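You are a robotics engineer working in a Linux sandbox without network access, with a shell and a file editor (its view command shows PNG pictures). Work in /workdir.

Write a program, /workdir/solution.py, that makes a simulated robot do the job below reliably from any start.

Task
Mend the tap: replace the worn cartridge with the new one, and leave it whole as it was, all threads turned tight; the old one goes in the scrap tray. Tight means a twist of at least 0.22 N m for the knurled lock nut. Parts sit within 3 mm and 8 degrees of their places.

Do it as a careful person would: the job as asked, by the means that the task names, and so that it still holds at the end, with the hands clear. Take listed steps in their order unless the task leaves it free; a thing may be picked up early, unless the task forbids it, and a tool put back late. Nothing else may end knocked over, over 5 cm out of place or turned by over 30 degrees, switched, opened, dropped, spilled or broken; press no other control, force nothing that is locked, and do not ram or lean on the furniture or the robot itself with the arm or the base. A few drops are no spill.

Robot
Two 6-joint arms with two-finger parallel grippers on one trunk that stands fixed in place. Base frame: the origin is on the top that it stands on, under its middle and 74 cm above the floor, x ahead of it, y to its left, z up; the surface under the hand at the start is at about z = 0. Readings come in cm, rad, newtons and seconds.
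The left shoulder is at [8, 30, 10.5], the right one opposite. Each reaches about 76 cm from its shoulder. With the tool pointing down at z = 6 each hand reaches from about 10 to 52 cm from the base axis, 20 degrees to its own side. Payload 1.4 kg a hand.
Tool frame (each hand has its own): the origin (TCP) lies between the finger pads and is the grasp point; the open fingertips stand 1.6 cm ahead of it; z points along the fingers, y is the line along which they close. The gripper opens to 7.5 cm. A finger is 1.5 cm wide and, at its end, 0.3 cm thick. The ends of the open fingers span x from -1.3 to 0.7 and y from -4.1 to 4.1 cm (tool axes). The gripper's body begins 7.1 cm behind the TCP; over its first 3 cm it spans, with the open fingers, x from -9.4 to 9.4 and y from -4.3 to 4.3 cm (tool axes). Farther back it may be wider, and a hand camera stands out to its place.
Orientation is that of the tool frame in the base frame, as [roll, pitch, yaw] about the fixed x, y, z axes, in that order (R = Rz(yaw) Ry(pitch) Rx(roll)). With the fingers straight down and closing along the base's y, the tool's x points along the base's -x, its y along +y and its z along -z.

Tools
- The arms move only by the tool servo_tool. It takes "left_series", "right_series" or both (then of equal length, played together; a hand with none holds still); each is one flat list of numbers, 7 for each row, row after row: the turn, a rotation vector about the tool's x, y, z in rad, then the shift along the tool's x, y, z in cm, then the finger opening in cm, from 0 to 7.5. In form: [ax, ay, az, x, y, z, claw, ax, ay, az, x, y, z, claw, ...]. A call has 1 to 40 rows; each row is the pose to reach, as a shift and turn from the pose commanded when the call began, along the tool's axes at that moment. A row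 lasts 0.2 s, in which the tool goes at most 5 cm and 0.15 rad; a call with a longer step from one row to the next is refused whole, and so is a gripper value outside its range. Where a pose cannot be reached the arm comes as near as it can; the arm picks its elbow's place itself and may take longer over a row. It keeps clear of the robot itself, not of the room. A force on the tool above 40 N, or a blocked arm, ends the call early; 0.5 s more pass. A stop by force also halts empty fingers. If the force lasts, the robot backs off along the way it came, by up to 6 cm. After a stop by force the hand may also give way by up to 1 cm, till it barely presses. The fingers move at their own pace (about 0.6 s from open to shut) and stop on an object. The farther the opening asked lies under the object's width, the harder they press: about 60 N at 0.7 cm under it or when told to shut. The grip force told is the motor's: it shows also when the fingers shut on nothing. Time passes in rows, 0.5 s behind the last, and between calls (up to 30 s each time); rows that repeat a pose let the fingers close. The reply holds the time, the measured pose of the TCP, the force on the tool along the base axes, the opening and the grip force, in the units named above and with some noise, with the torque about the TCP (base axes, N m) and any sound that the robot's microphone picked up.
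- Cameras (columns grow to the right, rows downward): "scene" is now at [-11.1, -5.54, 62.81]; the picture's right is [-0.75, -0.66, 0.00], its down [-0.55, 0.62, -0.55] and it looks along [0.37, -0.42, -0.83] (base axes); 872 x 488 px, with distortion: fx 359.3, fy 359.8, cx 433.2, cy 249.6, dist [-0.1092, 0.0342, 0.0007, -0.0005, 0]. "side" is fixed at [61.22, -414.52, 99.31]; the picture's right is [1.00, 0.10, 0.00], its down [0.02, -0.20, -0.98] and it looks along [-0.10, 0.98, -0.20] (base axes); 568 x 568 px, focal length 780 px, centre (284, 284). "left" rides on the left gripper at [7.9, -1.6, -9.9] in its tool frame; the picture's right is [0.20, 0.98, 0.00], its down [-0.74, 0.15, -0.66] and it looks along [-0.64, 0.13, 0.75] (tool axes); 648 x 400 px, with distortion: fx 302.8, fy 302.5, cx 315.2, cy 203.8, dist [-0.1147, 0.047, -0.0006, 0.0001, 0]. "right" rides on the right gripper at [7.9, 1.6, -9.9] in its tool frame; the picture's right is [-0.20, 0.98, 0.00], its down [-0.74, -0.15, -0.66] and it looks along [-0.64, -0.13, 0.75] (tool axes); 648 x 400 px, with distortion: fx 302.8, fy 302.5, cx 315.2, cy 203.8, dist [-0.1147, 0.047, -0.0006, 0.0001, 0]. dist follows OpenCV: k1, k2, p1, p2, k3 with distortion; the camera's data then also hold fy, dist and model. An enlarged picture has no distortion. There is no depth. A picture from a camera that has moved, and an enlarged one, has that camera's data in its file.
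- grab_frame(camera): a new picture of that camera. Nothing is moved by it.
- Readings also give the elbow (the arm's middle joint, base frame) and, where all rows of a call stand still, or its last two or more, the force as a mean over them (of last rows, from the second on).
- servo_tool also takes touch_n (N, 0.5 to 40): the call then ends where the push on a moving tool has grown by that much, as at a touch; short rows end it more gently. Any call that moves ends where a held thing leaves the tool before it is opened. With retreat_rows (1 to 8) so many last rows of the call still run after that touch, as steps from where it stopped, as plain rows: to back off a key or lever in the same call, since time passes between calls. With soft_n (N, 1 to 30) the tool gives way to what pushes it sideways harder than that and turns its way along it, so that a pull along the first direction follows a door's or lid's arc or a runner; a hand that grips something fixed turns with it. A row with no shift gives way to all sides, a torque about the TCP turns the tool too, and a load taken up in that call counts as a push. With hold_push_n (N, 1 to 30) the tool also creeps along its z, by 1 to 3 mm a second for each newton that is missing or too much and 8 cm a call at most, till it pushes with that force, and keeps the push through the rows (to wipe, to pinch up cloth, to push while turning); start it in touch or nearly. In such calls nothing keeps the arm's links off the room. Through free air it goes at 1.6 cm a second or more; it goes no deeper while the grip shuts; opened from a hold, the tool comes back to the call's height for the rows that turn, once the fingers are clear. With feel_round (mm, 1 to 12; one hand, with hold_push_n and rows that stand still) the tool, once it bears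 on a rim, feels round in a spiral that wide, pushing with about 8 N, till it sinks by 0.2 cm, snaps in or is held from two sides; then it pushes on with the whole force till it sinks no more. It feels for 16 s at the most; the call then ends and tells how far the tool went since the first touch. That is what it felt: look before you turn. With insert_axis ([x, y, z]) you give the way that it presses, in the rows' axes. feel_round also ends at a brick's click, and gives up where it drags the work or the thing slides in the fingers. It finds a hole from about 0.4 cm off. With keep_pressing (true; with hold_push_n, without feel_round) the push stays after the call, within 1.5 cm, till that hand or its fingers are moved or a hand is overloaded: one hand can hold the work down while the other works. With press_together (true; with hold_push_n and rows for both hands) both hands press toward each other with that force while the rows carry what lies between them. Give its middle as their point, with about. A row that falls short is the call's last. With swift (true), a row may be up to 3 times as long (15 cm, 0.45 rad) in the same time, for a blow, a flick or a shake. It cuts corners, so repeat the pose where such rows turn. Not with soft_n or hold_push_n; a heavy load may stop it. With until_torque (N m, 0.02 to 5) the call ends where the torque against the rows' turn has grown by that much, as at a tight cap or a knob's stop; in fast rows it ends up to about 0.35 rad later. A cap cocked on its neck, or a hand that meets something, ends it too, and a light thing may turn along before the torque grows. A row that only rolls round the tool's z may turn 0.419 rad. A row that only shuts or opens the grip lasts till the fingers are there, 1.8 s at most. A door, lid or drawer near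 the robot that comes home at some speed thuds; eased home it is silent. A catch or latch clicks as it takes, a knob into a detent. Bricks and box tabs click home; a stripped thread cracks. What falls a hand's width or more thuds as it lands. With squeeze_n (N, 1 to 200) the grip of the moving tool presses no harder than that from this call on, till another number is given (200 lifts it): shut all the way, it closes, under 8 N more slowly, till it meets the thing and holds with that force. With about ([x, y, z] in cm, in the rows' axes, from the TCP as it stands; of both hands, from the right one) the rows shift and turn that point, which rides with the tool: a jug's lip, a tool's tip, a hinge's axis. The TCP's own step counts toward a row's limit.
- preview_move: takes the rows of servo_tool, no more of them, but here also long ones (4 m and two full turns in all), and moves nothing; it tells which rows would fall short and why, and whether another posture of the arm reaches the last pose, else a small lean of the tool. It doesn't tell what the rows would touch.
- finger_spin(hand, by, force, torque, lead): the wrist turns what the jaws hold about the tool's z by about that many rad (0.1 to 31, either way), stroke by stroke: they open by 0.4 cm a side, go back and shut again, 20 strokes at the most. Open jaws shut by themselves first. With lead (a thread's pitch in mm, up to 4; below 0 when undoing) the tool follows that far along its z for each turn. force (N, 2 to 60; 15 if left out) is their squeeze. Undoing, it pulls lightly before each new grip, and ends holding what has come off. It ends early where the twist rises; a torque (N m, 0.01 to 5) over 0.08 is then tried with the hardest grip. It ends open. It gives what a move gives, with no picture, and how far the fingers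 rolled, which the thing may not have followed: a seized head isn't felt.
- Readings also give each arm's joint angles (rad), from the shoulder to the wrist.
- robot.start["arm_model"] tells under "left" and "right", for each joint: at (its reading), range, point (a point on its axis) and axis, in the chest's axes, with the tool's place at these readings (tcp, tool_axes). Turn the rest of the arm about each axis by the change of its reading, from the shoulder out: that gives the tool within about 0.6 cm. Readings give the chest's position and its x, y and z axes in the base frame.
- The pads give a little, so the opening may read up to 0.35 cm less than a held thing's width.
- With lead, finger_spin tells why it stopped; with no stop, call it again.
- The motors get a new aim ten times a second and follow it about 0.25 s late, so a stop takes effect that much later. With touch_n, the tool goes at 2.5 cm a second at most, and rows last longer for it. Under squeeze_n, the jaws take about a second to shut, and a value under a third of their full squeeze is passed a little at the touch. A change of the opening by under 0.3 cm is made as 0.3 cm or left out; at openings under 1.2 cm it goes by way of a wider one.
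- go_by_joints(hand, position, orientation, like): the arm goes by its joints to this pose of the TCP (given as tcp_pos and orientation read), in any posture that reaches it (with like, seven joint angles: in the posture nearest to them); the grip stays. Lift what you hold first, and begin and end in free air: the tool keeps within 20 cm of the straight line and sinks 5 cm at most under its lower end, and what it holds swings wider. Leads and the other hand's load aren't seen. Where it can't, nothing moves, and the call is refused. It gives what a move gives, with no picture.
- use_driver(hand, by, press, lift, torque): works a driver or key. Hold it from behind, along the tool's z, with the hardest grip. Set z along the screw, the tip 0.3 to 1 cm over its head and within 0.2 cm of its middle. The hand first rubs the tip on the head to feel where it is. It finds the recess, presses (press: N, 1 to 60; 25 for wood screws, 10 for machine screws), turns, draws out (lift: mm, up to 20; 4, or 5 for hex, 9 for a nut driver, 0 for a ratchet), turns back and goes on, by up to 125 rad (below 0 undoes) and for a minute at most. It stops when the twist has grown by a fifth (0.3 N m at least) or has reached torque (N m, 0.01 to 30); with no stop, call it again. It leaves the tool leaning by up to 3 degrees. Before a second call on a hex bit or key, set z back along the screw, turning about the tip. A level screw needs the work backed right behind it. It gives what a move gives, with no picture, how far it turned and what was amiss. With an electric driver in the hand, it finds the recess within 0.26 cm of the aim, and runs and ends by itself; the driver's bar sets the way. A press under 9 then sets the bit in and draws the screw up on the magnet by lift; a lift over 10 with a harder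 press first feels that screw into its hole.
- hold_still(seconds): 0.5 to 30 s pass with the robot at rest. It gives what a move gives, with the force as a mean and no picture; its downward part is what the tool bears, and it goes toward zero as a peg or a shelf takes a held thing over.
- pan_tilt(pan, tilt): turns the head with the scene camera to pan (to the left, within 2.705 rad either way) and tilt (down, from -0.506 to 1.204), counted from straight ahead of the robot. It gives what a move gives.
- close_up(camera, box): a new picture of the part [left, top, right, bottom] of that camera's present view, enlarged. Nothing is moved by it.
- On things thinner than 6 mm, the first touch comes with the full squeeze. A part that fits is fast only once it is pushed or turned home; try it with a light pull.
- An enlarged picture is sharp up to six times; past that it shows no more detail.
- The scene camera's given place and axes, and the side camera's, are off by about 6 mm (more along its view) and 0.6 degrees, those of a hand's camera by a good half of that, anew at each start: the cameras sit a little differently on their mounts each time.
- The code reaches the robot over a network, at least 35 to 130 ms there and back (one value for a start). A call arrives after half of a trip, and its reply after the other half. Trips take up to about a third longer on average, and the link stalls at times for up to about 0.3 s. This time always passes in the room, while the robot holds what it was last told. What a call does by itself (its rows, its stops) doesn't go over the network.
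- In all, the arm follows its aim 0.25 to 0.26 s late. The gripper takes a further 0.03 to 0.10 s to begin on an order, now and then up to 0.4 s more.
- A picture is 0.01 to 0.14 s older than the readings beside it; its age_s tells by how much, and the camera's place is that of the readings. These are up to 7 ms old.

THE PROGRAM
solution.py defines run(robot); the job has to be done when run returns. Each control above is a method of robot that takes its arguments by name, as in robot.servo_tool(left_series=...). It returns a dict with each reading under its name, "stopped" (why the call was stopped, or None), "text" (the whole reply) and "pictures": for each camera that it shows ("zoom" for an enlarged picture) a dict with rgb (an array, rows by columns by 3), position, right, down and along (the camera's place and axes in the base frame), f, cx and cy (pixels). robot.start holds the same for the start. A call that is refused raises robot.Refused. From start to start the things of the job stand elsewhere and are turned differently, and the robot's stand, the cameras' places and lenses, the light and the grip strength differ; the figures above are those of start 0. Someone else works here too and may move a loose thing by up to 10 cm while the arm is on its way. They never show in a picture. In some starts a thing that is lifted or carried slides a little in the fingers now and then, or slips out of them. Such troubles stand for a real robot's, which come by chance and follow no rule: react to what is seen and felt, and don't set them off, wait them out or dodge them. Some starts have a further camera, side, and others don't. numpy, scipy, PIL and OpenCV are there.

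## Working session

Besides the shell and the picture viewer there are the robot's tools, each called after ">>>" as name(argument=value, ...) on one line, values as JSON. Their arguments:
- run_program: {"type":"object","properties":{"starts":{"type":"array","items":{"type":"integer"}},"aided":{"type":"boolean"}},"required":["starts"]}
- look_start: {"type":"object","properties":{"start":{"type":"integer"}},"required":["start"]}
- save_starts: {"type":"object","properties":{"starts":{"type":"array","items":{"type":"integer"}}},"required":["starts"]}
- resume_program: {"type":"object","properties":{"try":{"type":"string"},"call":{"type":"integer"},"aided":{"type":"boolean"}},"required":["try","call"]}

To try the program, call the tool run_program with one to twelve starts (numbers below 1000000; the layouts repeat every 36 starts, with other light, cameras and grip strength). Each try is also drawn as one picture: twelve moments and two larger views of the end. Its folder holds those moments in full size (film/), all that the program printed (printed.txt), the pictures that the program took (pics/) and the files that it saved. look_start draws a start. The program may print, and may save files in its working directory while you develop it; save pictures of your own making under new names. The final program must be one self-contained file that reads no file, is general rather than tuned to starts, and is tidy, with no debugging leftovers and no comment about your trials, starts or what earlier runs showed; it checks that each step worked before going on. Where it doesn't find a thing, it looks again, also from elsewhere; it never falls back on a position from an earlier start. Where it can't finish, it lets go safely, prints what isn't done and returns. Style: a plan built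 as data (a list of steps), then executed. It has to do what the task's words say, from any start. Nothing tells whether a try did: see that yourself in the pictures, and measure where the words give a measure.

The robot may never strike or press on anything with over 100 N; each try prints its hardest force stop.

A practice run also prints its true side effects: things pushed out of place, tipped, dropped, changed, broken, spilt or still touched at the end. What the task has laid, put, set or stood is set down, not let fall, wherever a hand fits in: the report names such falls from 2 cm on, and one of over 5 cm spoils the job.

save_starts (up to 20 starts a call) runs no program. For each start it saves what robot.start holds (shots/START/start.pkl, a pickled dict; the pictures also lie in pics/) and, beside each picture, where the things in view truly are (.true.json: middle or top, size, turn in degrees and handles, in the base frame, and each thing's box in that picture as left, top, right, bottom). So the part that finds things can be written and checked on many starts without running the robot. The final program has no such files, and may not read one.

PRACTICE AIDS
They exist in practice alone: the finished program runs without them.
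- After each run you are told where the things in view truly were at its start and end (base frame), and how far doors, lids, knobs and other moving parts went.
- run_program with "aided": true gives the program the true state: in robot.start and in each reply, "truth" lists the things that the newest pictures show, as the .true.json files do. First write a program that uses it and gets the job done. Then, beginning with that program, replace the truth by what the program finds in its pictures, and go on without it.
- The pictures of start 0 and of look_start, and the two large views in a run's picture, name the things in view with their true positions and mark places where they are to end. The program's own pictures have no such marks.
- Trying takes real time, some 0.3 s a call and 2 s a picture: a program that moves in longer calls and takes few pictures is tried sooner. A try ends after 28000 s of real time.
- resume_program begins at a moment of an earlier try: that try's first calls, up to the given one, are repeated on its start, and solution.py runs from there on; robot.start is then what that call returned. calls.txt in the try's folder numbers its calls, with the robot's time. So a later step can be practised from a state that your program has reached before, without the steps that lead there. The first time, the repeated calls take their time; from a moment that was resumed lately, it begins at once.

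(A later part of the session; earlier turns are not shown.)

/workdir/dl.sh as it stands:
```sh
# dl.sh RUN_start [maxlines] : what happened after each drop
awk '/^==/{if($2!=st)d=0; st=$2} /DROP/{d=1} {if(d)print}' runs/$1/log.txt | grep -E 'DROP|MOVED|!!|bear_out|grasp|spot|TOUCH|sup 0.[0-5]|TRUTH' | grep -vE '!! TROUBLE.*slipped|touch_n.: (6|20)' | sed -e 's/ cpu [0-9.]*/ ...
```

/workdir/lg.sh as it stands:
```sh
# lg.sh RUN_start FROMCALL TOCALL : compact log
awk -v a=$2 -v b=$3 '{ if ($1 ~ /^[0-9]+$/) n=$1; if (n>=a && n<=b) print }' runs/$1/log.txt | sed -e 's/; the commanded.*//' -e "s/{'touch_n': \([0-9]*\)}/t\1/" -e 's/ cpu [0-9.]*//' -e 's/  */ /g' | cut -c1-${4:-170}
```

>>> run_program(starts=[1119,1120,1123,1126,1127,1130,1131,1134], aided=true)

```text
start 1119: the program ran to its end; ended at 999 s after 667 calls; force stops 0; side effects: none; picture: runs/041_start1119/film.png
truly, at the start (base frame, cm): new cartridge middle [29.8, -26.2, 3.8], turned 6.0 degrees; chrome dome cover middle [23.5, -10.0, 7.5], turned -90.0 degrees; tap lever middle [19.9, -10.0, 11.3], turned -90.0 degrees; scrap tray top [34.6, -40.2, 0.4], turned -69.0 degrees; scrap tray middle [34.6, -40.2, 1.4], turned -69.0 degrees; shower head carton middle [50.0, 42.0, 4.0], turned -99.0 degrees; cartridge carton middle [58.0, -41.0, 4.8], turned -99.0 degrees; leaflet middle [57.8, -3.0, 13.3], turned -83.0 degrees; shower hose carton middle [52.0, -62.0, 3.0], turned -99.0 degrees
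truly, at the end (base frame, cm): new cartridge middle [23.5, -10.0, 7.4], turned 90.0 degrees; chrome dome cover middle [23.5, -10.0, 7.5], turned 0.0 degrees; tap lever middle [19.9, -10.0, 11.3], turned -91.0 degrees; worn cartridge middle [34.9, -40.6, 4.2], turned -52.0 degrees; scrap tray top [34.6, -40.2, 0.4], turned -69.0 degrees; shower head carton middle [50.0, 42.0, 4.0], turned -99.0 degrees; scrap tray middle [34.6, -40.2, 1.4], turned -69.0 degrees; shower hose carton middle [52.0, -62.0, 3.0], turned -99.0 degrees; cartridge carton middle [58.3, -41.0, 4.8], turned -101.0 degrees; leaflet middle [57.8, -3.0, 13.3], turned -83.0 degrees
trouble: put the red ring aside the red ring slipped out of the fingers
trouble: put the worn cartridge in the scrap tray the worn cartridge slipped out of the fingers
trouble: put in the new cartridge the new cartridge slipped out of the fingers
trouble: press on the dome the dome slipped out of the fingers
trouble: press on the lever the lever slipped out of the fingers

start 1120: the program ran to its end; ended at 815 s after 566 calls; force stops 0; side effects: none; picture: runs/041_start1120/film.png
truly, at the start (base frame, cm): new cartridge middle [32.8, -21.2, 3.8], turned -37.0 degrees; chrome dome cover middle [23.5, -20.0, 7.5], turned -90.0 degrees; tap lever middle [19.9, -20.0, 11.3], turned -90.0 degrees; scrap tray top [16.9, -49.6, 0.4], turned -113.0 degrees; leaflet middle [52.1, -20.7, 13.3], turned -106.0 degrees; shower head carton middle [50.0, 32.0, 4.0], turned -99.0 degrees; cartridge carton middle [58.0, -51.0, 4.8], turned -99.0 degrees; scrap tray middle [16.9, -49.6, 1.4], turned -113.0 degrees
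truly, at the end (base frame, cm): new cartridge middle [23.5, -20.1, 7.4], turned -90.0 degrees; chrome dome cover middle [23.5, -20.0, 7.5], turned -13.0 degrees; tap lever middle [19.9, -20.0, 11.3], turned -89.0 degrees; worn cartridge middle [17.9, -49.8, 4.2], turned -54.0 degrees; scrap tray top [16.9, -49.6, 0.4], turned -113.0 degrees; shower head carton middle [50.0, 32.0, 4.0], turned -99.0 degrees; scrap tray middle [16.9, -49.6, 1.4], turned -113.0 degrees; cartridge carton middle [58.0, -51.0, 4.8], turned -99.0 degrees; leaflet middle [52.1, -20.7, 13.3], turned -106.0 degrees; shower hose carton middle [52.0, -72.0, 3.0], turned -99.0 degrees
trouble: put the dome aside the dome slipped out of the fingers
trouble: put the worn cartridge in the scrap tray the worn cartridge slipped out of the fingers
trouble: press on the lever the lever slipped out of the fingers

start 1123: the program ran to its end; ended at 902 s after 601 calls; force stops 0; side effects: none; picture: runs/041_start1123/film.png
truly, at the start (base frame, cm): new cartridge middle [33.3, -19.9, 3.8], turned -124.0 degrees; chrome dome cover middle [23.5, -20.0, 7.5], turned -90.0 degrees; tap lever middle [19.9, -20.0, 11.3], turned -90.0 degrees; scrap tray top [19.4, -43.9, 0.4], turned 83.0 degrees; shower head carton middle [50.0, 32.0, 4.0], turned -99.0 degrees; leaflet middle [59.8, -11.7, 13.3], turned -93.0 degrees; scrap tray middle [19.4, -43.9, 1.4], turned 83.0 degrees; cartridge carton middle [58.0, -51.0, 4.8], turned -99.0 degrees
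truly, at the end (base frame, cm): new cartridge middle [23.5, -20.0, 7.4], turned -90.0 degrees; chrome dome cover middle [23.5, -20.0, 7.5], turned -98.0 degrees; tap lever middle [19.9, -20.0, 11.3], turned -89.0 degrees; worn cartridge middle [19.4, -44.0, 4.2], turned -91.0 degrees; scrap tray top [19.4, -43.9, 0.4], turned 83.0 degrees; shower head carton middle [50.0, 32.0, 4.0], turned -99.0 degrees; scrap tray middle [19.4, -43.9, 1.4], turned 83.0 degrees; cartridge carton middle [58.0, -51.0, 4.8], turned -99.0 degrees; shower hose carton middle [52.0, -72.0, 3.0], turned -99.0 degrees
trouble: put the dome aside the dome slipped out of the fingers
trouble: put the lock nut aside the lock nut slipped out of the fingers
trouble: screw the lock nut tight the lock nut slipped out of the fingers
trouble: screw the lock nut tight the lock nut slipped out of the fingers
trouble: press on the dome the dome slipped out of the fingers
trouble: press on the lever the lever slipped out of the fingers

start 1126: the program ran to its end; ended at 1061 s after 588 calls; force stops 0; side effects: none; picture: runs/041_start1126/film.png
truly, at the start (base frame, cm): new cartridge middle [34.2, -19.5, 3.8], turned 124.0 degrees; chrome dome cover middle [23.5, -10.0, 7.5], turned -90.0 degrees; tap lever middle [19.9, -10.0, 11.3], turned -90.0 degrees; scrap tray top [27.0, -37.6, 0.4], turned -68.0 degrees; shower head carton middle [50.0, 42.0, 4.0], turned -99.0 degrees; scrap tray middle [27.0, -37.6, 1.4], turned -68.0 degrees; cartridge carton middle [58.0, -41.0, 4.8], turned -99.0 degrees; leaflet middle [58.5, -3.1, 13.3], turned -101.0 degrees; shower hose carton middle [52.0, -62.0, 3.0], turned -99.0 degrees
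truly, at the end (base frame, cm): new cartridge middle [12.9, -22.6, 1.8], turned 33.0 degrees; red heat limit ring middle [33.2, -11.3, 0.5], turned -22.0 degrees; knurled lock nut middle [13.8, 3.1, 0.8], turned 100.0 degrees; chrome dome cover middle [37.5, -31.2, 1.7], turned 132.0 degrees; tap lever middle [10.4, -9.6, 1.9], turned -65.0 degrees; worn cartridge middle [27.3, -37.9, 4.2], turned -114.0 degrees; scrap tray top [27.0, -37.6, 0.4], turned -68.0 degrees; scrap tray middle [27.0, -37.6, 1.4], turned -68.0 degrees; shower head carton middle [50.0, 42.0, 4.0], turned -99.0 degrees; shower hose carton middle [52.0, -62.0, 3.0], turned -99.0 degrees; cartridge carton middle [58.0, -41.0, 4.8], turned -99.0 degrees
trouble: put the lever aside the lever slipped out of the fingers
trouble: put the dome aside the dome slipped out of the fingers
trouble: put the red ring aside the red ring slipped out of the fingers
trouble: put the lock nut aside the lock nut slipped out of the fingers
trouble: put the lock nut aside the lock nut slipped out of the fingers
trouble: put in the new cartridge the new cartridge slipped out of the fingers
trouble: put in the new cartridge the new cartridge isn't to be found
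trouble: put in the new cartridge the new cartridge isn't to be found
trouble: put in the new cartridge the new cartridge isn't to be found
trouble: put in the new cartridge the new cartridge isn't to be found
trouble: put in the new cartridge the new cartridge isn't to be found
GAVE UP put in the new cartridge

start 1127: the program ran to its end; ended at 984 s after 764 calls; force stops 0; side effects: none; picture: runs/041_start1127/film.png
truly, at the start (base frame, cm): new cartridge middle [38.7, -23.6, 3.8], turned -84.0 degrees; chrome dome cover middle [23.5, -10.0, 7.5], turned -90.0 degrees; tap lever middle [19.9, -10.0, 11.3], turned -90.0 degrees; scrap tray top [30.7, -40.2, 0.4], turned -105.0 degrees; shower head carton middle [50.0, 42.0, 4.0], turned -99.0 degrees; scrap tray middle [30.7, -40.2, 1.4], turned -105.0 degrees; cartridge carton middle [58.0, -41.0, 4.8], turned -99.0 degrees; leaflet middle [55.0, -12.1, 13.3], turned -92.0 degrees; shower hose carton middle [52.0, -62.0, 3.0], turned -99.0 degrees
truly, at the end (base frame, cm): new cartridge middle [23.5, -10.0, 7.4], turned -89.0 degrees; red heat limit ring middle [23.5, -9.9, 7.9], turned -89.0 degrees; knurled lock nut middle [23.5, -10.0, 6.7], turned 165.0 degrees; chrome dome cover middle [23.5, -10.0, 7.5], turned -46.0 degrees; tap lever middle [19.9, -10.0, 11.3], turned -90.0 degrees; worn cartridge middle [31.0, -40.4, 4.2], turned -117.0 degrees; scrap tray top [30.7, -40.2, 0.4], turned -105.0 degrees; scrap tray middle [30.7, -40.2, 1.4], turned -105.0 degrees; shower head carton middle [50.0, 42.0, 4.0], turned -99.0 degrees; shower hose carton middle [52.0, -62.0, 3.0], turned -99.0 degrees; cartridge carton middle [58.0, -41.0, 4.8], turned -99.0 degrees
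trouble: screw the lock nut tight the lock nut slipped out of the fingers
trouble: press on the dome the dome slipped out of the fingers

start 1130: the program ran to its end; ended at 1121 s after 762 calls; force stops 1, the hardest at 40 N; side effects: none; picture: runs/041_start1130/film.png
truly, at the start (base frame, cm): new cartridge middle [32.4, -35.0, 3.8], turned -119.0 degrees; chrome dome cover middle [23.5, -20.0, 7.5], turned -90.0 degrees; tap lever middle [19.9, -20.0, 11.3], turned -90.0 degrees; scrap tray top [18.2, -46.7, 0.4], turned -116.0 degrees; shower head carton middle [50.0, 32.0, 4.0], turned -99.0 degrees; leaflet middle [62.6, -21.2, 13.3], turned -91.0 degrees; cartridge carton middle [58.0, -51.0, 4.8], turned -99.0 degrees; scrap tray middle [18.2, -46.7, 1.4], turned -116.0 degrees
truly, at the end (base frame, cm): new cartridge middle [23.6, -20.0, 7.4], turned -91.0 degrees; red heat limit ring middle [40.3, -28.1, 0.5], turned -89.0 degrees; knurled lock nut middle [23.5, -20.0, 7.1], turned 48.0 degrees; chrome dome cover middle [11.8, 2.3, 1.7], turned -62.0 degrees; tap lever middle [35.2, -20.1, 1.9], turned -4.0 degrees; worn cartridge middle [18.5, -46.8, 4.2], turned -165.0 degrees; scrap tray top [18.2, -46.7, 0.4], turned -116.0 degrees; shower head carton middle [50.0, 32.0, 4.0], turned -99.0 degrees; scrap tray middle [18.2, -46.7, 1.4], turned -116.0 degrees; cartridge carton middle [58.0, -51.0, 4.8], turned -99.0 degrees; shower hose carton middle [52.0, -72.0, 3.0], turned -99.0 degrees
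trouble: put the dome aside the dome slipped out of the fingers
trouble: put the worn cartridge in the scrap tray the worn cartridge slipped out of the fingers
trouble: screw the lock nut tight the lock nut slipped out of the fingers
trouble: screw the lock nut tight the lock nut slipped out of the fingers
trouble: screw the lock nut tight the lock nut slipped out of the fingers
trouble: screw the lock nut tight the lock nut slipped out of the fingers
trouble: screw the lock nut tight the lock nut doesn't go on
trouble: screw the lock nut tight the lock nut slipped out of the fingers
GAVE UP screw the lock nut tight

start 1131: the program ran to its end; ended at 771 s after 483 calls; force stops 0; side effects: none; picture: runs/041_start1131/film.png
truly, at the start (base frame, cm): new cartridge middle [12.9, -16.2, 3.8], turned -177.0 degrees; chrome dome cover middle [23.5, -10.0, 7.5], turned -90.0 degrees; tap lever middle [19.9, -10.0, 11.3], turned -90.0 degrees; scrap tray top [40.7, -38.9, 0.4], turned -111.0 degrees; scrap tray middle [40.7, -38.9, 1.4], turned -111.0 degrees; shower head carton middle [50.0, 42.0, 4.0], turned -99.0 degrees; cartridge carton middle [58.0, -41.0, 4.8], turned -99.0 degrees; leaflet middle [52.6, -7.4, 13.3], turned -91.0 degrees; shower hose carton middle [52.0, -62.0, 3.0], turned -99.0 degrees
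truly, at the end (base frame, cm): new cartridge middle [23.5, -10.0, 7.4], turned 90.0 degrees; chrome dome cover middle [23.5, -10.0, 7.5], turned -87.0 degrees; tap lever middle [19.9, -10.0, 11.3], turned -90.0 degrees; worn cartridge middle [41.7, -39.1, 4.2], turned -166.0 degrees; scrap tray top [40.7, -38.9, 0.4], turned -111.0 degrees; shower head carton middle [50.0, 42.0, 4.0], turned -99.0 degrees; scrap tray middle [40.7, -38.9, 1.4], turned -111.0 degrees; shower hose carton middle [52.0, -62.0, 3.0], turned -99.0 degrees; cartridge carton middle [58.0, -41.0, 4.8], turned -99.0 degrees; leaflet middle [52.6, -7.4, 13.3], turned -91.0 degrees
trouble: put the worn cartridge in the scrap tray the worn cartridge slipped out of the fingers
trouble: screw the lock nut tight the lock nut slipped out of the fingers

start 1134: the program ran to its end; ended at 1002 s after 689 calls; force stops 0; side effects: none; picture: runs/041_start1134/film.png
truly, at the start (base frame, cm): new cartridge middle [29.1, 13.3, 3.8], turned 166.0 degrees; chrome dome cover middle [13.5, 10.0, 7.5], turned -90.0 degrees; tap lever middle [9.9, 10.0, 11.3], turned -90.0 degrees; scrap tray top [15.4, -11.9, 0.4], turned -109.0 degrees; cartridge carton middle [48.0, -21.0, 4.8], turned -99.0 degrees; shower hose carton middle [42.0, -42.0, 3.0], turned -99.0 degrees; leaflet middle [52.2, 8.9, 13.3], turned -89.0 degrees; scrap tray middle [15.4, -11.9, 1.4], turned -109.0 degrees; shower head carton middle [40.0, 62.0, 4.0], turned -99.0 degrees
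truly, at the end (base frame, cm): chrome dome cover middle [13.5, 10.0, 7.5], turned -114.0 degrees; tap lever middle [9.9, 9.9, 11.3], turned -89.0 degrees; worn cartridge middle [16.3, -12.0, 4.2], turned -140.0 degrees; scrap tray top [15.4, -11.9, 0.4], turned -109.0 degrees; cartridge carton middle [48.0, -21.0, 4.8], turned -99.0 degrees; shower hose carton middle [42.0, -42.0, 3.0], turned -99.0 degrees; shower head carton middle [40.1, 62.0, 4.0], turned -99.0 degrees; scrap tray middle [15.4, -11.9, 1.4], turned -109.0 degrees; leaflet middle [52.2, 8.9, 13.3], turned -89.0 degrees
trouble: put the lever aside the lever slipped out of the fingers
trouble: put the dome aside the dome slipped out of the fingers
trouble: put the red ring aside the red ring slipped out of the fingers
trouble: put in the new cartridge the new cartridge slipped out of the fingers
trouble: screw the lock nut tight the lock nut slipped out of the fingers
```

```bash
cd /workdir; awk '/^== 13/{f=1} f' runs/041_start1130/log.txt | grep -E "==|!!|DROP|spot|laid|MOVED|bear_out|grasp|blocked|leant|force on|reach'" | sed -e 's/ cpu [0-9.]*//' -e 's/  */ /g' -e 's/; the commanded.*//' -e 's/knurled lock //' | cut -c1-150 | head -90
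```

```text
== 13 screw the lock nut tight 0 call 301 real 936
 grasp lock nut at [23.36 -0.25 1.92] swivel -0.94 lean [ 0. -0.] grip angle 0
 grasp lock nut at [23.14 0.13 1.93] swivel -0.97 lean [ 0. -0.] grip angle 0
 DROP lock nut from [ 0.17 0.22 13.06] yaw -50.8 tilt 0.7 [ 24.08 -19.56 13.06]
!! TROUBLE the lock nut slipped out of the fingers
== 13 screw the lock nut tight 1 call 320 real 988
!! TROUBLE the lock nut slipped out of the fingers
== 13 screw the lock nut tight 2 call 336 real 1044
!! TROUBLE the lock nut slipped out of the fingers
== 13 screw the lock nut tight 3 call 352 real 1098
 MOVED#367 new cartridge [23.5, -19.9, 7.6] -> [23.5, -19.8, 8.3] -86.0 5
 MOVED#368 new cartridge [23.5, -19.8, 8.3] -> [23.5, -19.9, 7.5] -89.0 3
!! TROUBLE the lock nut slipped out of the fingers
== 13 screw the lock nut tight 4 call 368 real 1152
 spot lock nut at [ 32.5 -35. 0. ] r 26 swivel 0.00 lean [ -2. -10.] part tilt 18 room 3.7
 laid {'lock nut': 'TRUE [32.2, -35.3, 0.8] yaw 26.0 tilt 0'}
 grasp lock nut at [ 32.69 -34.97 1.75] swivel 0.04 lean [-0. -0.] grip angle 0
 grasp lock nut at [ 32.58 -35.04 1.74] swivel 0.04 lean [ 0. -0.] grip angle 0
 spot lock nut at [ 32.5 -35. 0. ] r 26 swivel 0.00 lean [ 1. -4.] part tilt 12 room 3.7
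 laid {'lock nut': 'TRUE [32.1, -35.3, 0.8] yaw 33.0 tilt 0'}
 grasp lock nut at [ 32.47 -34.95 2.03] swivel -0.02 lean [ 0. -0.] grip angle 0
 grasp lock nut at [ 32.53 -35.07 1.91] swivel 0.04 lean [ 0. -0.] grip angle 0
 spot lock nut at [ 32.5 -35. 0. ] r 26 swivel 0.00 lean [ 1. -4.] part tilt 12 room 3.7
 laid {'lock nut': 'TRUE [32.3, -35.2, 0.8] yaw 32.0 tilt 0'}
 grasp lock nut at [ 32.87 -34.9 1.72] swivel -0.01 lean [-0. -0.] grip angle 0
 grasp lock nut at [ 32.85 -34.9 1.76] swivel 0.01 lean [-0. -0.] grip angle 0
 spot lock nut at [ 32.5 -35. 0. ] r 26 swivel 0.00 lean [ 0. -5.] part tilt 12 room 3.7
 laid {'lock nut': 'TRUE [32.0, -35.2, 0.8] yaw 32.0 tilt 0'}
 grasp lock nut at [ 32.54 -35.05 1.73] swivel 0.03 lean [ 0. -0.] grip angle 0
 grasp lock nut at [ 32.49 -35.17 1.75] swivel -0.02 lean [-0. -0.] grip angle 0
 spot lock nut at [ 32.5 -35. 0. ] r 26 swivel 0.00 lean [ 0. -5.] part tilt 12 room 3.8
 laid {'lock nut': 'TRUE [32.0, -35.2, 0.8] yaw 33.0 tilt 0'}
 grasp lock nut at [ 32.41 -35.09 1.77] swivel -0.01 lean [ 0. -0.] grip angle 0
 grasp lock nut at [ 32.35 -35.15 1.78] swivel 0.04 lean [ 0. -0.] grip angle 0
 spot lock nut at [ 32.5 -35. 0. ] r 26 swivel 0.00 lean [-0. -4.] part tilt 12 room 3.7
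 laid {'lock nut': 'TRUE [32.3, -35.0, 0.8] yaw 33.0 tilt 0'}
 grasp lock nut at [ 32.8 -34.78 1.77] swivel -0.01 lean [-0. -0.] grip angle 0
 grasp lock nut at [ 32.71 -34.84 1.89] swivel -0.04 lean [-0. -0.] grip angle 0
 spot lock nut at [ 32.5 -35. 0. ] r 26 swivel 0.00 lean [-2. -4.] part tilt 12 room 3.8
 laid {'lock nut': 'TRUE [31.8, -35.5, 0.8] yaw 34.0 tilt 0'}
 grasp lock nut at [ 32.28 -35.25 1.69] swivel 0.05 lean [ 0. -0.] grip angle 0
 grasp lock nut at [ 32.27 -35.23 1.71] swivel -0.03 lean [ 0. -0.] grip angle 0
 spot lock nut at [ 32.5 -35. 0. ] r 26 swivel 0.00 lean [ 1. -3.] part tilt 12 room 3.7
 laid {'lock nut': 'TRUE [31.6, -35.3, 0.8] yaw 35.0 tilt 0'}
 grasp lock nut at [ 32.05 -35.12 1.82] swivel 0.00 lean [ 0. -0.] grip angle 0
 grasp lock nut at [ 32.09 -35.08 1.87] swivel 0.00 lean [-0. -0.] grip angle 0
 spot lock nut at [ 32.5 -35. 0. ] r 26 swivel 0.00 lean [-1. -4.] part tilt 12 room 3.7
 laid {'lock nut': 'TRUE [31.6, -35.1, 0.8] yaw 34.0 tilt 0'}
 grasp lock nut at [ 32.19 -34.93 1.76] swivel 0.01 lean [ 0. -0.] grip angle 0
 grasp lock nut at [ 32.13 -35.01 1.88] swivel -0.04 lean [-0. -0.] grip angle 0
 spot lock nut at [ 32.5 -35. 0. ] r 26 swivel 0.00 lean [-0. -4.] part tilt 12 room 3.8
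 laid {'lock nut': 'TRUE [32.0, -35.3, 0.8] yaw 35.0 tilt 0'}
 grasp lock nut at [ 32.34 -35.06 1.95] swivel -0.03 lean [-0. -0.] grip angle 0
 grasp lock nut at [ 32.43 -35.19 1.87] swivel -0.05 lean [-0. -0.] grip angle 0
 spot lock nut at [ 32.5 -35. 0. ] r 26 swivel 0.00 lean [-1. -4.] part tilt 12 room 3.7
 laid {'lock nut': 'TRUE [31.8, -35.2, 0.8] yaw 38.0 tilt 0'}
!! TROUBLE the lock nut doesn't go on
== 13 screw the lock nut tight 5 call 705 real 2380
 grasp lock nut at [ 32.31 -34.95 1.82] swivel -0.05 lean [-0. -0.] grip angle 0
 grasp lock nut at [ 32.37 -34.95 1.86] swivel -0.07 lean [-0. -0.] grip angle 0
759 t1114 n10 [0.17 0.12 9.09] yaw0.06 tilt [-5.8 -0.5] F [1.9 1. 1.4] Tz 0.0 w 4.65 45.6 row 5 : the force on the tool passed its limit at 40 N (the 
!! TROUBLE the lock nut slipped out of the fingers
!! GAVE UP
```

```bash
cd /workdir; sh lg.sh 041_start1130 314 337 175; echo ....; sh lg.sh 041_start1130 366 375 175;  echo ....; sh lg.sh 041_start1130 392 412 175
```

```text
316 t513 n15 [ 0.3 0.29 14.72] yaw0.05 tilt [-0.1 -0.6] F [2.2 2.9 2.2] Tz -0.03 w 4.82 39.8 
 DROP lock nut from [ 0.17 0.22 13.06] yaw -50.8 tilt 0.7 [ 24.08 -19.56 13.06]
317 t514 n2 [ 0.22 0.25 14.75] yaw0.06 tilt [-0.3 -0.7] F [-1.6 -0.6 -2.7] Tz 0.0 w 5.6 0.1 
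318 t516 n3 [ 0.23 0.26 14.76] yaw0.06 tilt [-0.3 -0.7] F [-1.6 -1.4 -2.4] Tz 0.0 w 5.6 0.1 
319 t518 n2 [ 0.19 0.29 14.78] yaw0.06 tilt [-0.4 -0.5] F [-4.2 -1.5 -2.4] Tz 0.03 w 0.0 8.6 
320 t519 n2 [ 0.22 0.33 14.79] yaw0.06 tilt [-0.3 -0.5] F [2.2 0.6 2.1] Tz 0.01 w 0.59 0.0 
!! TROUBLE the lock nut slipped out of the fingers
== 13 screw the lock nut tight 1 call 320 real 988
321 t520 n2 [-0.16 0.09 13.64] yaw0.06 tilt [-0.2 -0.5] F [3.3 1.3 2.4] Tz 0.0 w 7.5 0.1 
 see#322 True [ 0.13 -0.02 -0.18] [ 0.03 -0.06 0.01]
 fit#323 lock nut sup 0.86 tap [-0.05 0. 6.46] yaw 0.7 tilt 1.4 | tool [-0.12 0.01 7.2 ] [-0.8 -1.3] moved 0.54
324 t522 n2 [-0.1 0.1 13.59] yaw0.05 tilt [-0.3 -0.3] F [-1.1 -0.3 -1.3] Tz -0.02 w 6.89 0.1 
 see#325 True [-0.06 0.03 -0.11] [-0.03 -0.06 0.01]
326 t524 n4 [-0.07 0.04 12.72] yaw0.05 tilt [-0.3 -0.4] F [0.1 0.4 2.6] Tz -0.03 w 6.89 0.1 t11 
327 t526 n10 [0. 0.07 9.26] yaw0.05 tilt [-0.4 -0.5] F [-1. 0.8 3.1] Tz -0.03 w 6.89 0.1 t11 
328 t527 n2 [0.02 0.02 8.68] yaw0.05 tilt [-0.3 -0.4] F [0. 1.1 2.6] Tz -0.01 w 6.89 0.1 t11 
329 t528 n1 [0.01 0. 8.44] yaw0.05 tilt [-0.3 -0.4] F [-0.1 1.8 1.6] Tz -0.09 w 6.89 0.0 t11 
330 t529 n2 [ 0.06 -0.01 8.35] yaw0.05 tilt [-0.3 -0.4] F [ 0. -0.1 2.4] Tz -0.06 w 6.89 0.0 
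331 t531 n5 [0.3 0.01 8.15] yaw-0.75 tilt [ 0.5 -0.1] F [1.7 1. 0.6] Tz 0.04 w 6.89 0.1 {'swift': True} 
332 t533 n2 [0.25 0.01 8.11] yaw-0.76 tilt [ 0.4 -0.4] F [-2.4 -0.6 0.5] Tz 0.03 w 4.84 40.4 {'squeeze_n': 45} 
333 t537 n20 [2.41 2.07 8.01] yaw0.77 tilt [5.4 5.1] F [-0.9 -0.3 0. ] Tz 0.02 w 0.0 45.4 row 12 : the held thing left the tool
334 t543 n26 [1.64 2.15 8.8 ] yaw1.84 tilt [3. 4.9] F [ 6.9 5.8 -1.6] Tz 0.03 w 0.0 44.9 t12 
335 t546 n8 [0.94 1.19 9.75] yaw1.85 tilt [1.9 2.7] F [ 3.6 0.9 -5.3] Tz 0.03 w 0.0 44.8 
336 t547 n2 [1.32 1.21 9.9 ] yaw1.85 tilt [2.8 2.8] F [ 3.2 4.3 -1.1] Tz 0.03 w 0.56 0.1 
!! TROUBLE the lock nut slipped out of the fingers
== 13 screw the lock nut tight 2 call 336 real 1044
337 t551 n17 [ 0.13 -0.12 13.67] yaw0.06 tilt [ 0.2 -0.8] F [3.5 3.8 1.9] Tz 0.04 w 7.45 0.0 
 see#338 True [-0.08 -0.1 0.28] [ 0.04 0.11 -0.01]
 fit#339 lock nut sup 0.96 tap [0. 0. 6.41] yaw -0.2 tilt 0.3 | tool [0.19 0.13 7.25] [ 0.1 -0.9] moved 0.49
....
366 t600 n20 [-0.73 -2.88 9.29] yaw1.29 tilt [-0.2 -9.1] F [-1.6 -3.9 0.4] Tz 0.23 w 0.73 48.7 t12 row 12 : TOUCH
 MOVED#367 new cartridge [23.5, -19.9, 7.6] -> [23.5, -19.8, 8.3] -86.0 5
367 t605 n21 [ 0.57 -2.44 9.96] yaw1.73 tilt [ 3. -7.3] F [ 7.9 -9.2 -11.4] Tz -0.84 w 0.67 43.7 
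 MOVED#368 new cartridge [23.5, -19.8, 8.3] -> [23.5, -19.9, 7.5] -89.0 3
368 t606 n2 [ 0.41 -1.52 9.96] yaw1.79 tilt [ 2.4 -4.4] F [ 2.9 -5.4 -0.2] Tz -0.16 w 1.26 1.4 
!! TROUBLE the lock nut slipped out of the fingers
== 13 screw the lock nut tight 4 call 368 real 1152
369 t610 n16 [ 0.14 0.22 13.54] yaw0.03 tilt [0.4 0.6] F [-1.4 0.5 -1.9] Tz 0.03 w 7.48 0.0 
 see#370 True [-0.05 -0.03 0.07] [-0.02 0.04 0. ]
 fit#371 lock nut sup 0.93 tap [0.01 0.03 6.39] yaw 2.7 tilt 0.5 | tool [ 0.17 -0.29 7.15] [0. 0.8] moved 0.47
372 t612 n2 [ 0.07 0.2 13.56] yaw0.02 tilt [0.2 0.3] F [-1.9 -0.5 -0.8] Tz -0.01 w 6.86 0.1 
 see#373 True [0.17 0.02 0.08] [-0.01 0.01 0.01]
374 t614 n4 [-0.22 -0.02 12.68] yaw0.03 tilt [-0.5 0.2] F [3.8 2.4 2.2] Tz -0.06 w 6.86 0.0 t11 
375 t616 n10 [0. 0.12 9.37] yaw0.05 tilt [-0.2 0.2] F [ 0.2 -0.5 2.6] Tz -0.04 w 6.86 0.1 t11 
....
394 t650 n16 [ 8.87 -15.05 3.49] yaw-0.20 tilt [ 4.5 -0.7] F [-0.3 -1.5 1.6] Tz 0.08 w 4.79 39.9 t11 
395 t654 n21 [ 8.98 -15.07 1.51] yaw-0.20 tilt [ 4.5 -0.7] F [-1.3 0.1 1.8] Tz 0.03 w 4.79 39.4 t6 row 18 : TOUCH
396 t655 n7 [ 9. -15.01 1.49] yaw-0.20 tilt [ 4.5 -1.1] F [-4.4 -0.5 2.3] Tz 0.0 w 4.79 38.5 t6 row 5 : TOUCH
397 t657 n2 [ 9. -15.03 1.51] yaw-0.20 tilt [ 4.5 -1.2] F [ 0.1 -1.2 -0.5] Tz 0.02 w 6.89 0.2 
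398 t659 n10 [ 8.98 -14.97 7.28] yaw-0.19 tilt [ 4.5 -1.5] F [-0.3 -1.9 -3. ] Tz 0.03 w 6.89 0.2 
 fit#400 lock nut sup 0.84 tap [ 8.87 -15.14 -0.1 ] yaw -98.8 tilt 0.9 | tool [ 0.67 -0.11 7.35] [-4.1 0. ] moved 0.23
 laid {'lock nut': 'TRUE [32.2, -35.3, 0.8] yaw 26.0 tilt 0'}
 grasp lock nut at [ 32.69 -34.97 1.75] swivel 0.04 lean [-0. -0.] grip angle 0
401 t662 n2 [ 9.1 -15.22 7.41] yaw-0.16 tilt [ 0.2 -0.7] F [-3.1 0.9 -0.3] Tz -0.04 w 6.89 0.1 
 fit#403 lock nut sup 0.81 tap [ 8.76 -15.21 -0.11] yaw -105.1 tilt 0.4 | tool [0.38 0.04 7.52] [-0.2 -0.3] moved 0.13
 grasp lock nut at [ 32.58 -35.04 1.74] swivel 0.04 lean [ 0. -0.] grip angle 0
404 t663 n1 [ 9.04 -15.27 7.41] yaw-0.16 tilt [ 0.1 -0.7] F [ 2.8 -0.1 1.1] Tz -0.02 w 6.89 0.0 
405 t665 n7 [ 8.54 -15.23 5.49] yaw-0.16 tilt [-0.3 -0.7] F [0.1 0.1 2. ] Tz -0.08 w 6.89 0.1 t11 
406 t668 n8 [ 8.72 -15.21 2.72] yaw-0.16 tilt [-0.3 -0.7] F [-0.4 0.3 3.1] Tz -0.03 w 6.89 0.1 t11 
 fit#408 lock nut sup 0.84 tap [ 8.72 -15.16 -0.12] yaw -101.2 tilt 0.5 | tool [0. 0.09 2.84] [ 0.4 -0.3] moved 0.08
409 t669 n2 [ 8.65 -15.24 2.16] yaw-0.16 tilt [-0.4 -0.7] F [-0.3 0.2 2.1] Tz -0.02 w 6.89 0.1 t8 
410 t670 n1 [ 8.64 -15.13 1.77] yaw-0.16 tilt [-0.4 -0.6] F [ 0.3 -0.2 2.8] Tz -0.02 w 6.89 0.1 t8 
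411 t672 n2 [ 8.67 -15.2 1.68] yaw-0.16 tilt [-0.3 -0.6] F [ 4.7 -1.2 4.1] Tz -0.01 w 4.82 40.1 {'squeeze_n': 45} 
412 t673 n4 [ 8.91 -15.22 2.89] yaw-0.16 tilt [ 0. -0.7] F [ 0.6 -0.5 -3.8] Tz 0.0 w 4.82 40.1 
 fit#414 lock nut sup 0.75 tap [ 8.91 -15.31 1.19] yaw -113.6 tilt 1.8 | tool [-0.02 -0.07 1.7 ] [1.4 0.2] moved 0.12
```

```bash
cd /workdir; sh lg.sh 041_start1130 415 428 175; echo ....; sh lg.sh 041_start1130 340 352 175;  echo ....; sh lg.sh 041_start1130 376 393 175
```

```text
415 t677 n14 [ 0.49 0.1 14.4 ] yaw0.05 tilt [-0.8 -0.9] F [4.6 1.6 1. ] Tz 0.05 w 4.82 40.0 
416 t678 n2 [-0. 0.06 14.11] yaw0.05 tilt [-1.9 -0.2] F [4.2 1.9 1.3] Tz -0.04 w 4.82 40.5 t11 
 see#417 True [-0.09 -0.13 -0.08] [ 0.05 -0.08 0.01]
 fit#418 lock nut sup 0.69 tap [-0.09 -0.07 12.57] yaw -94.8 tilt 0.9 | tool [ 0.09 -0.04 1.55] [ 0.9 -0.1] moved 0.19
 fit#418 lock nut sup 0.60 tap [-0.11 -0.06 12.57] yaw -96.0 tilt 1.6 | tool [ 0.11 -0.03 1.55] [0.3 0.2] moved 0.15
 fit#418 lock nut sup 0.62 tap [ 0.04 -0.01 12.81] yaw -96.7 tilt 5.4 | tool [-0.03 0.01 1.31] [ 7.2 -0.8] moved 0.39
 fit#418 lock nut sup 0.39 tap [ 0.1 -0.05 12.81] yaw -102.6 tilt 20.1 | tool [-0.09 -0.03 1.3 ] [-18. 0.] moved 0.49
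 fit#418 lock nut sup 0.44 tap [ 0.33 -0.03 12.43] yaw -91.8 tilt 17.2 | tool [-0.33 -0.02 1.67] [18.3 -3.6] moved 0.06
419 t680 n3 [-0.07 -0. 13.56] yaw0.05 tilt [-1.7 -0.4] F [4.3 0.6 1.6] Tz 0.01 w 4.82 39.8 t11 
420 t681 n2 [ 0. 0.04 13.02] yaw0.05 tilt [-1.5 -0.3] F [ 1.4 -0.4 1.1] Tz 0.02 w 4.82 39.7 t11 
421 t683 n7 [ 0.11 0.11 10.88] yaw0.05 tilt [-1.6 -0.4] F [-1.6 1.1 0.5] Tz 0.01 w 4.82 40.0 t11 
 see#422 True [ 0.15 0.02 -0.09] [ 0.07 -0.02 0.01]
 fit#423 lock nut sup 0.62 tap [0.02 0.06 9.32] yaw -88.7 tilt 1.2 | tool [ 0.11 -0.02 1.56] [0.5 0. ] moved 0.03
 fit#423 lock nut sup 0.55 tap [-0.04 0.07 9.38] yaw -93.9 tilt 2.7 | tool [ 0.16 -0.01 1.52] [-1. 0.] moved 0.05
 fit#423 lock nut sup 0.69 tap [0.19 0.11 9.54] yaw -92.5 tilt 6.1 | tool [-0.05 0.01 1.34] [ 7.7 -0.4] moved 0.20
 fit#423 lock nut sup 0.40 tap [0.25 0.07 9.36] yaw -94.8 tilt 17.9 | tool [-0.13 -0.02 1.53] [-16. 0.1] moved 0.48
 fit#423 lock nut sup 0.52 tap [0.4 0.08 9.22] yaw -87.9 tilt 13.7 | tool [-0.28 -0.02 1.65] [15. -2.2] moved 0.19
424 t686 n7 [ 0.36 0.19 14.43] yaw0.05 tilt [-1.7 -0.3] F [-2.1 -1.4 -4.2] Tz 0.05 w 4.82 40.0 
 spot lock nut at [ 32.5 -35. 0. ] r 26 swivel 0.00 lean [ 1. -4.] part tilt 12 room 3.7
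426 t690 n11 [ 8.54 -14.79 10.54] yaw-0.21 tilt [ 3.2 -2.1] F [-0.5 1.4 1.7] Tz -0.05 w 4.76 37.0 
 fit#428 lock nut sup 0.52 tap [ 8.52 -14.85 9.2 ] yaw -108.9 tilt 8.5 | tool [ 0.08 -0.03 1.33] [4.8 0.2] moved 0.14
 fit#428 lock nut sup 0.81 tap [ 8.63 -14.93 8.85] yaw -104.5 tilt 5.0 | tool [-0.01 -0.07 1.7 ] [1.3 0. ] moved 0.36
....
340 t552 n2 [ 0.12 -0.08 13.64] yaw0.06 tilt [ 0.1 -0.6] F [ 1.3 2.2 -1.2] Tz 0.02 w 6.86 0.1 
 see#341 True [0.06 0.02 0.04] [-0.04 -0.01 -0. ]
342 t554 n4 [-0.34 -0.28 12.7 ] yaw0.06 tilt [-0.6 -0.8] F [2.5 1.6 1.9] Tz 0.04 w 6.86 0.0 t11 
343 t557 n10 [-0.02 -0.06 9.41] yaw0.05 tilt [-0.3 -0.4] F [-1.3 1. 2. ] Tz 0.01 w 6.86 0.1 t11 
344 t558 n3 [-0.04 0.05 8.76] yaw0.05 tilt [-0.2 -0.4] F [ 0.4 -1. 2.1] Tz 0.05 w 6.86 0.0 t11 
345 t559 n2 [-0.01 0.04 8.35] yaw0.05 tilt [-0.2 -0.3] F [0.1 0.1 2.6] Tz 0.04 w 6.86 0.0 t11 
346 t560 n2 [0.01 0.02 8.23] yaw0.05 tilt [-0.2 -0.3] F [1.6 1.8 2. ] Tz 0.02 w 6.86 0.1 
347 t562 n5 [0.14 0.06 8.14] yaw-0.74 tilt [ 0.6 -0.1] F [2.2 1.6 0.9] Tz 0.05 w 6.86 0.1 {'swift': True} 
348 t563 n2 [0.23 0.09 8.11] yaw-0.76 tilt [ 0.4 -0.1] F [-3.2 -0.2 -0.6] Tz 0.02 w 4.82 40.2 {'squeeze_n': 45} 
349 t568 n20 [2.35 2.34 7.93] yaw0.84 tilt [5.1 5.7] F [ 0.8 1.4 -0.3] Tz 0.0 w 0.0 32.8 row 13 : the held thing left the tool
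350 t574 n27 [1.57 2.26 8.87] yaw1.85 tilt [3.1 5.3] F [ 6. 6. -0.2] Tz 0.01 w 0.0 32.5 t12 
351 t576 n9 [0.88 1.33 9.85] yaw1.85 tilt [1.9 3. ] F [ 0.8 3.2 -5.7] Tz 0.01 w 0.0 32.7 
352 t577 n2 [1.2 1.43 9.96] yaw1.85 tilt [2.6 3.3] F [ 3.4 5.9 -2.3] Tz -0.03 w 0.56 0.0 
!! TROUBLE the lock nut slipped out of the fingers
== 13 screw the lock nut tight 3 call 352 real 1098
....
376 t617 n3 [-0.06 0.04 8.67] yaw0.05 tilt [-0.3 0.2] F [0.4 0.9 2.1] Tz -0.04 w 6.86 0.1 t11 
377 t618 n2 [-0.08 0.01 8.19] yaw0.05 tilt [-0.3 0.1] F [0.8 0.2 2.6] Tz -0.06 w 6.86 0.0 t11 
378 t620 n2 [-0.03 0.01 8.16] yaw0.05 tilt [-0.2 0.2] F [-1.1 -0.1 0.4] Tz -0.09 w 6.86 0.0 
379 t621 n5 [ 0.12 -0.01 8.06] yaw-0.73 tilt [0.6 0.6] F [1.9 2.6 0.8] Tz 0.02 w 6.86 0.1 {'swift': True} 
380 t623 n2 [0.15 0.08 8.01] yaw-0.76 tilt [0.4 0.6] F [-1.2 -0.6 1. ] Tz -0.04 w 4.79 39.6 {'squeeze_n': 45} 
381 t628 n20 [0.15 0.13 8.11] yaw1.82 tilt [0.1 1. ] F [ 1.3 0.1 -0.3] Tz -0.03 w 4.79 39.4 
382 t630 n7 [0.13 0.11 8.65] yaw1.83 tilt [0. 0.7] F [ 0. 0.1 -3.3] Tz -0.01 w 4.79 40.2 t12 
383 t632 n6 [0.09 0.08 9.37] yaw1.83 tilt [0.1 0.9] F [ 0.5 -0.2 -3.7] Tz -0.03 w 4.79 39.9 
384 t635 n11 [ 0.09 0.11 13.71] yaw1.84 tilt [0.2 0.9] F [-1.2 -0.8 -4.3] Tz -0.04 w 4.79 39.5 t20 
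385 t638 n16 [ 0.11 -0.13 14.69] yaw0.07 tilt [0.6 0.4] F [3.3 2.6 1.9] Tz 0.03 w 4.79 39.7 
386 t640 n2 [-0.01 -0.29 14.15] yaw0.06 tilt [0.2 0.3] F [2.8 1.6 0.8] Tz 0.02 w 4.79 39.1 t11 
 see#387 True [-0.02 0.09 -0.04] [-0.07 0.07 -0.01]
 fit#388 lock nut sup 0.58 tap [-0.5 -0.28 12.71] yaw -97.7 tilt 0.1 | tool [ 0.43 -0.03 1.42] [-0.2 0.3] moved 0.42
 fit#388 lock nut sup 0.60 tap [-0.53 -0.27 12.74] yaw -100.2 tilt 0.6 | tool [ 0.46 -0.02 1.4 ] [-0.6 0.4] moved 0.36
 fit#388 lock nut sup 0.64 tap [-0.36 -0.22 12.95] yaw -95.4 tilt 7.6 | tool [0.28 0.02 1.18] [ 7.3 -1. ] moved 0.57
 fit#388 lock nut sup 0.36 tap [-0.37 -0.26 13.04] yaw -101.2 tilt 18.6 | tool [ 0.3 -0.02 1.09] [-18.3 0.3] moved 0.54
 fit#388 lock nut sup 0.51 tap [ 0.01 -0.28 12.66] yaw -98.7 tilt 13.0 | tool [-0.08 -0.06 1.47] [12.8 -0.9] moved 0.19
389 t641 n2 [ 0.12 -0.3 14.48] yaw0.06 tilt [0.7 0.7] F [ 0.7 1.7 -0.6] Tz -0.04 w 4.79 39.7 
 spot lock nut at [ 32.5 -35. 0. ] r 26 swivel 0.00 lean [ -2. -10.] part tilt 18 room 3.7
391 t645 n11 [ 8.84 -15.37 10.61] yaw-0.21 tilt [10.1 -0.3] F [0.8 0.1 1.3] Tz -0.06 w 4.79 40.3 
 fit#393 lock nut sup 0.58 tap [ 8.73 -15.31 9.43] yaw -110.0 tilt 17.0 | tool [0.32 0. 1.14] [ 6.8 -0.1] moved 0.06
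 fit#393 lock nut sup 0.54 tap [ 8.69 -15.34 9.12] yaw -105.7 tilt 9.9 | tool [ 0.41 -0.04 1.45] [-0.2 0.7] moved 0.26
 fit#393 lock nut sup 0.58 tap [ 8.81 -15.33 9.4 ] yaw -106.6 tilt 18.3 | tool [ 0.25 -0. 1.19] [ 8.1 -0.5] moved 0.09
 fit#393 lock nut sup 0.87 tap [ 8.8 -15.42 9.03] yaw -102.5 tilt 11.1 | tool [ 0.3 -0.11 1.56] [1.1 1.1] moved 0.47
```

```bash
cd /workdir; grep -E "left the tool" runs/0[234]*/log.txt | sed -e 's/  */ /g' | cut -c1-170 | head -20; sh lg.sh 041_start1130 355 366 150; grep -E "DROP|!!" runs/041_start1123/log.txt runs/041_start1126/log.txt | cut -c1-140
```

```text
runs/020_start15/log.txt:60 t93 n13 [ 9.25 -7.6 10.93] yaw1.23 tilt [-0.3 -0.1] F [-1.9 -0.8 -2. ] Tz 0.03 w 0.0 41.6 row 10 : the held thing left the tool; the commanded
runs/020_start2/log.txt:25 t32 n15 [-10.28 5.77 4.76] yaw1.27 tilt [-1.3 -3.9] F [-0.4 -3.3 1.4] Tz -0.01 w 0.0 37.5 {'touch_n': 11} row 15 : the held thing left the tool
runs/020_start2/log.txt:126 t215 n15 [ 6.54 3.11 13.24] yaw1.95 tilt [0.8 0.2] F [0.4 2. 0.4] Tz -0.08 w 0.0 35.6 row 9 : the held thing left the tool; the commanded pose
runs/020_start2/log.txt:219 t333 n12 [ 0.33 0.21 14.61] yaw0.06 tilt [-0.6 0.1] F [ 0.2 0.8 -0.6] Tz 0.01 w 0.0 37.1 row 12 : the held thing left the tool; the commanded 
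runs/023_start2/log.txt:226 t393 n11 [ 0.9 -2.26 7.51] yaw-1.20 tilt [ 3.5 -6.2] F [ 2.5 -2.6 5.1] Tz -0.05 w 2.97 5.4 {'until_torque': 0.25} row 11 : the held thing left
runs/027_start54/log.txt:24 t29 n7 [ 6.56 -3.67 12.91] yaw-0.68 tilt [-0.2 -0. ] F [ 1.9 -3. 1.3] Tz -0.01 w 0.0 13.8 row 7 (left hand): the held thing left the tool; the
runs/034_start84/log.txt:59 t88 n11 [ 9.85 -12.86 10.51] yaw0.26 tilt [ 0.4 -0.5] F [-1. 1.2 0.2] Tz -0.04 w 1.52 0.1 row 11 : the held thing left the tool; the commanded
runs/034_start84/log.txt:230 t366 n14 [8.07 4.57 9.83] yaw1.01 tilt [ 0.3 -0.7] F [-3.1 -3.7 -2.9] Tz 0.0 w 0.0 44.3 row 5 : the held thing left the tool; the commanded p
runs/034_start89/log.txt:21 t24 n6 [ 0.29 0.06 14.29] yaw0.05 tilt [-0.1 0.2] F [ 2.5 1.4 -0.2] Tz -0.01 w 1.98 0.1 {'touch_n': 20} row 6 : the held thing left the tool; 
runs/034_start89/log.txt:999 t966 n24 [ 2.69 16.87 11.68] yaw2.21 tilt [-8.5 -6.9] F [-0.3 -0.4 0.2] Tz -0.02 w 0.0 42.0 row 8 : the held thing left the tool; the command
runs/034_start90/log.txt:196 t314 n18 [ 4.46 -21.32 15.11] yaw-0.70 tilt [ 4.1 -10.3] F [-0.4 1.8 -0.3] Tz 0.02 w 0.0 0.0 row 5 (left hand): the held thing left the tool;
runs/034_start90/log.txt:293 t459 n22 [ 6.83 -18.32 12.39] yaw0.47 tilt [-6.2 -3.8] F [ 0.2 -0.3 1.2] Tz 0.01 w 0.0 0.0 row 5 (left hand): the held thing left the tool; t
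runs/034_start90/log.txt:364 t556 n18 [14.04 2.62 14.32] yaw-1.39 tilt [ 0.6 -0.1] F [ 0.4 -0.4 1.1] Tz 0.0 w 0.0 0.1 row 5 (left hand): the held thing left the tool; the
runs/041_start1123/log.txt:294 t460 n20 [1.95 2.3 7.95] yaw0.92 tilt [4.2 5.9] F [-1. 0. -0.2] Tz -0.02 w 0.0 0.0 row 14 : the held thing left the tool; the commanded pos
runs/041_start1126/log.txt:231 t365 n20 [1.63 2.75 7.99] yaw1.05 tilt [3.8 6.1] F [-1.5 1.3 0.5] Tz 0.01 w 0.0 21.9 row 13 : the held thing left the tool; the commanded p
runs/041_start1130/log.txt:333 t537 n20 [2.41 2.07 8.01] yaw0.77 tilt [5.4 5.1] F [-0.9 -0.3 0. ] Tz 0.02 w 0.0 45.4 row 12 : the held thing left the tool; the commanded 
runs/041_start1130/log.txt:349 t568 n20 [2.35 2.34 7.93] yaw0.84 tilt [5.1 5.7] F [ 0.8 1.4 -0.3] Tz 0.0 w 0.0 32.8 row 13 : the held thing left the tool; the commanded p
runs/041_start1130/log.txt:365 t597 n20 [-1.87 -2.12 8.86] yaw0.83 tilt [-3.9 -5.8] F [-3.5 -2.4 1.6] Tz 0.05 w 1.26 0.2 row 14 : the held thing left the tool; the comman
runs/041_start1130/log.txt:760 t1116 n5 [ 0.21 0.18 14.2 ] yaw0.06 tilt [-5.4 -0.2] F [-1.2 -1.5 -2.6] Tz 0.0 w 0.34 0.1 row 4 : the held thing left the tool; the command
356 t583 n2 [ 0.02 -0.17 13.7 ] yaw0.06 tilt [ 0.2 -0.7] F [3.4 2.2 2.2] Tz 0.05 w 6.86 0.1 
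 see#357 True [-0.07 0.05 -0.07] [ 0.02 -0.04 -0. ]
358 t585 n4 [-0.27 -0.28 12.79] yaw0.06 tilt [-0.5 -1.1] F [2.1 1.2 2. ] Tz 0.02 w 6.86 0.0 t11 
359 t587 n10 [-0.09 -0.04 9.32] yaw0.05 tilt [-0.3 -0.4] F [-0.3 0.9 2.1] Tz 0.01 w 6.86 0.1 t11 
360 t588 n3 [0.01 0.06 8.71] yaw0.06 tilt [-0.1 -0.2] F [-0.4 -0.2 1.5] Tz 0.06 w 6.86 0.1 t11 
361 t590 n2 [-0.06 -0.01 8.32] yaw0.05 tilt [-0.2 -0.2] F [0.1 1.7 2.4] Tz 0.04 w 6.86 0.1 t11 
362 t591 n2 [-0.03 0. 8.31] yaw0.05 tilt [-0.1 -0.2] F [0.3 0.8 2. ] Tz 0.01 w 6.86 0.1 
363 t592 n5 [0.2 0.06 8.21] yaw-0.74 tilt [0.4 0. ] F [3.3 1.1 1.3] Tz 0.03 w 6.86 0.0 {'swift': True} 
364 t594 n2 [0.22 0.11 8.17] yaw-0.76 tilt [0.3 0.1] F [-2.5 -2. 0.4] Tz 0.05 w 4.84 39.7 {'squeeze_n': 45} 
365 t597 n20 [-1.87 -2.12 8.86] yaw0.83 tilt [-3.9 -5.8] F [-3.5 -2.4 1.6] Tz 0.05 w 1.26 0.2 row 14 : the held thing left the tool
366 t600 n20 [-0.73 -2.88 9.29] yaw1.29 tilt [-0.2 -9.1] F [-1.6 -3.9 0.4] Tz 0.23 w 0.73 48.7 t12 row 12 : TOUCH
 MOVED#367 new cartridge [23.5, -19.9, 7.6] -> [23.5, -19.8, 8.3] -86.0 5
runs/041_start1123/log.txt:   DROP dome from [10.01 -9.64  9.19] yaw -7.5 tilt 0.7 [ 32.96 -29.92   9.19]
runs/041_start1123/log.txt:!! TROUBLE the dome slipped out of the fingers
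runs/041_start1123/log.txt:   DROP lock nut from [ 5.14  3.44 12.01] yaw -28.0 tilt 0.9 [ 28.14 -16.82  12.01]
runs/041_start1123/log.txt:!! TROUBLE the lock nut slipped out of the fingers
runs/041_start1123/log.txt:   DROP lock nut from [ 0.67  0.2  13.12] yaw -7.2 tilt 0.6 [ 23.66 -20.05  13.12]
runs/041_start1123/log.txt:!! TROUBLE the lock nut slipped out of the fingers
runs/041_start1123/log.txt:!! TROUBLE the lock nut slipped out of the fingers
runs/041_start1123/log.txt:   DROP dome from [ 7.6  -7.63  8.46] yaw -2.1 tilt 1.3 [ 30.56 -27.9    8.46]
runs/041_start1123/log.txt:!! TROUBLE the dome slipped out of the fingers
runs/041_start1123/log.txt:   DROP lever from [ 0.46  0.87 13.22] yaw 4.6 tilt 1.0 [ 23.46 -19.37  13.22]
runs/041_start1123/log.txt:!! TROUBLE the lever slipped out of the fingers
runs/041_start1126/log.txt:   DROP lever from [-10.36   4.48   9.03] yaw 32.1 tilt 0.4 [12.49 -5.06  9.03]
runs/041_start1126/log.txt:!! TROUBLE the lever slipped out of the fingers
runs/041_start1126/log.txt:   DROP dome from [ 2.5   0.7  13.23] yaw 9.9 tilt 1.1 [25.3  -9.01 13.23]
runs/041_start1126/log.txt:!! TROUBLE the dome slipped out of the fingers
runs/041_start1126/log.txt:   DROP red ring from [ 6.46 -0.56  9.65] yaw 31.5 tilt 0.7 [ 29.24 -10.32   9.65]
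runs/041_start1126/log.txt:!! TROUBLE the red ring slipped out of the fingers
runs/041_start1126/log.txt:   DROP lock nut from [ 0.01  0.07 13.17] yaw 0.8 tilt 0.3 [22.79 -9.6  13.17]
runs/041_start1126/log.txt:!! TROUBLE the lock nut slipped out of the fingers
runs/041_start1126/log.txt:!! TROUBLE the lock nut slipped out of the fingers
runs/041_start1126/log.txt:   DROP new cartridge from [0.47 0.15 8.9 ] yaw -0.0 tilt 0.3 [23.25 -9.54  8.9 ]
runs/041_start1126/log.txt:!! TROUBLE the new cartridge slipped out of the fingers
runs/041_start1126/log.txt:!! TROUBLE the new cartridge isn't to be found
runs/041_start1126/log.txt:!! TROUBLE the new cartridge isn't to be found
runs/041_start1126/log.txt:!! TROUBLE the new cartridge isn't to be found
runs/041_start1126/log.txt:!! TROUBLE the new cartridge isn't to be found
runs/041_start1126/log.txt:!! TROUBLE the new cartridge isn't to be found
runs/041_start1126/log.txt:!! GAVE UP
```

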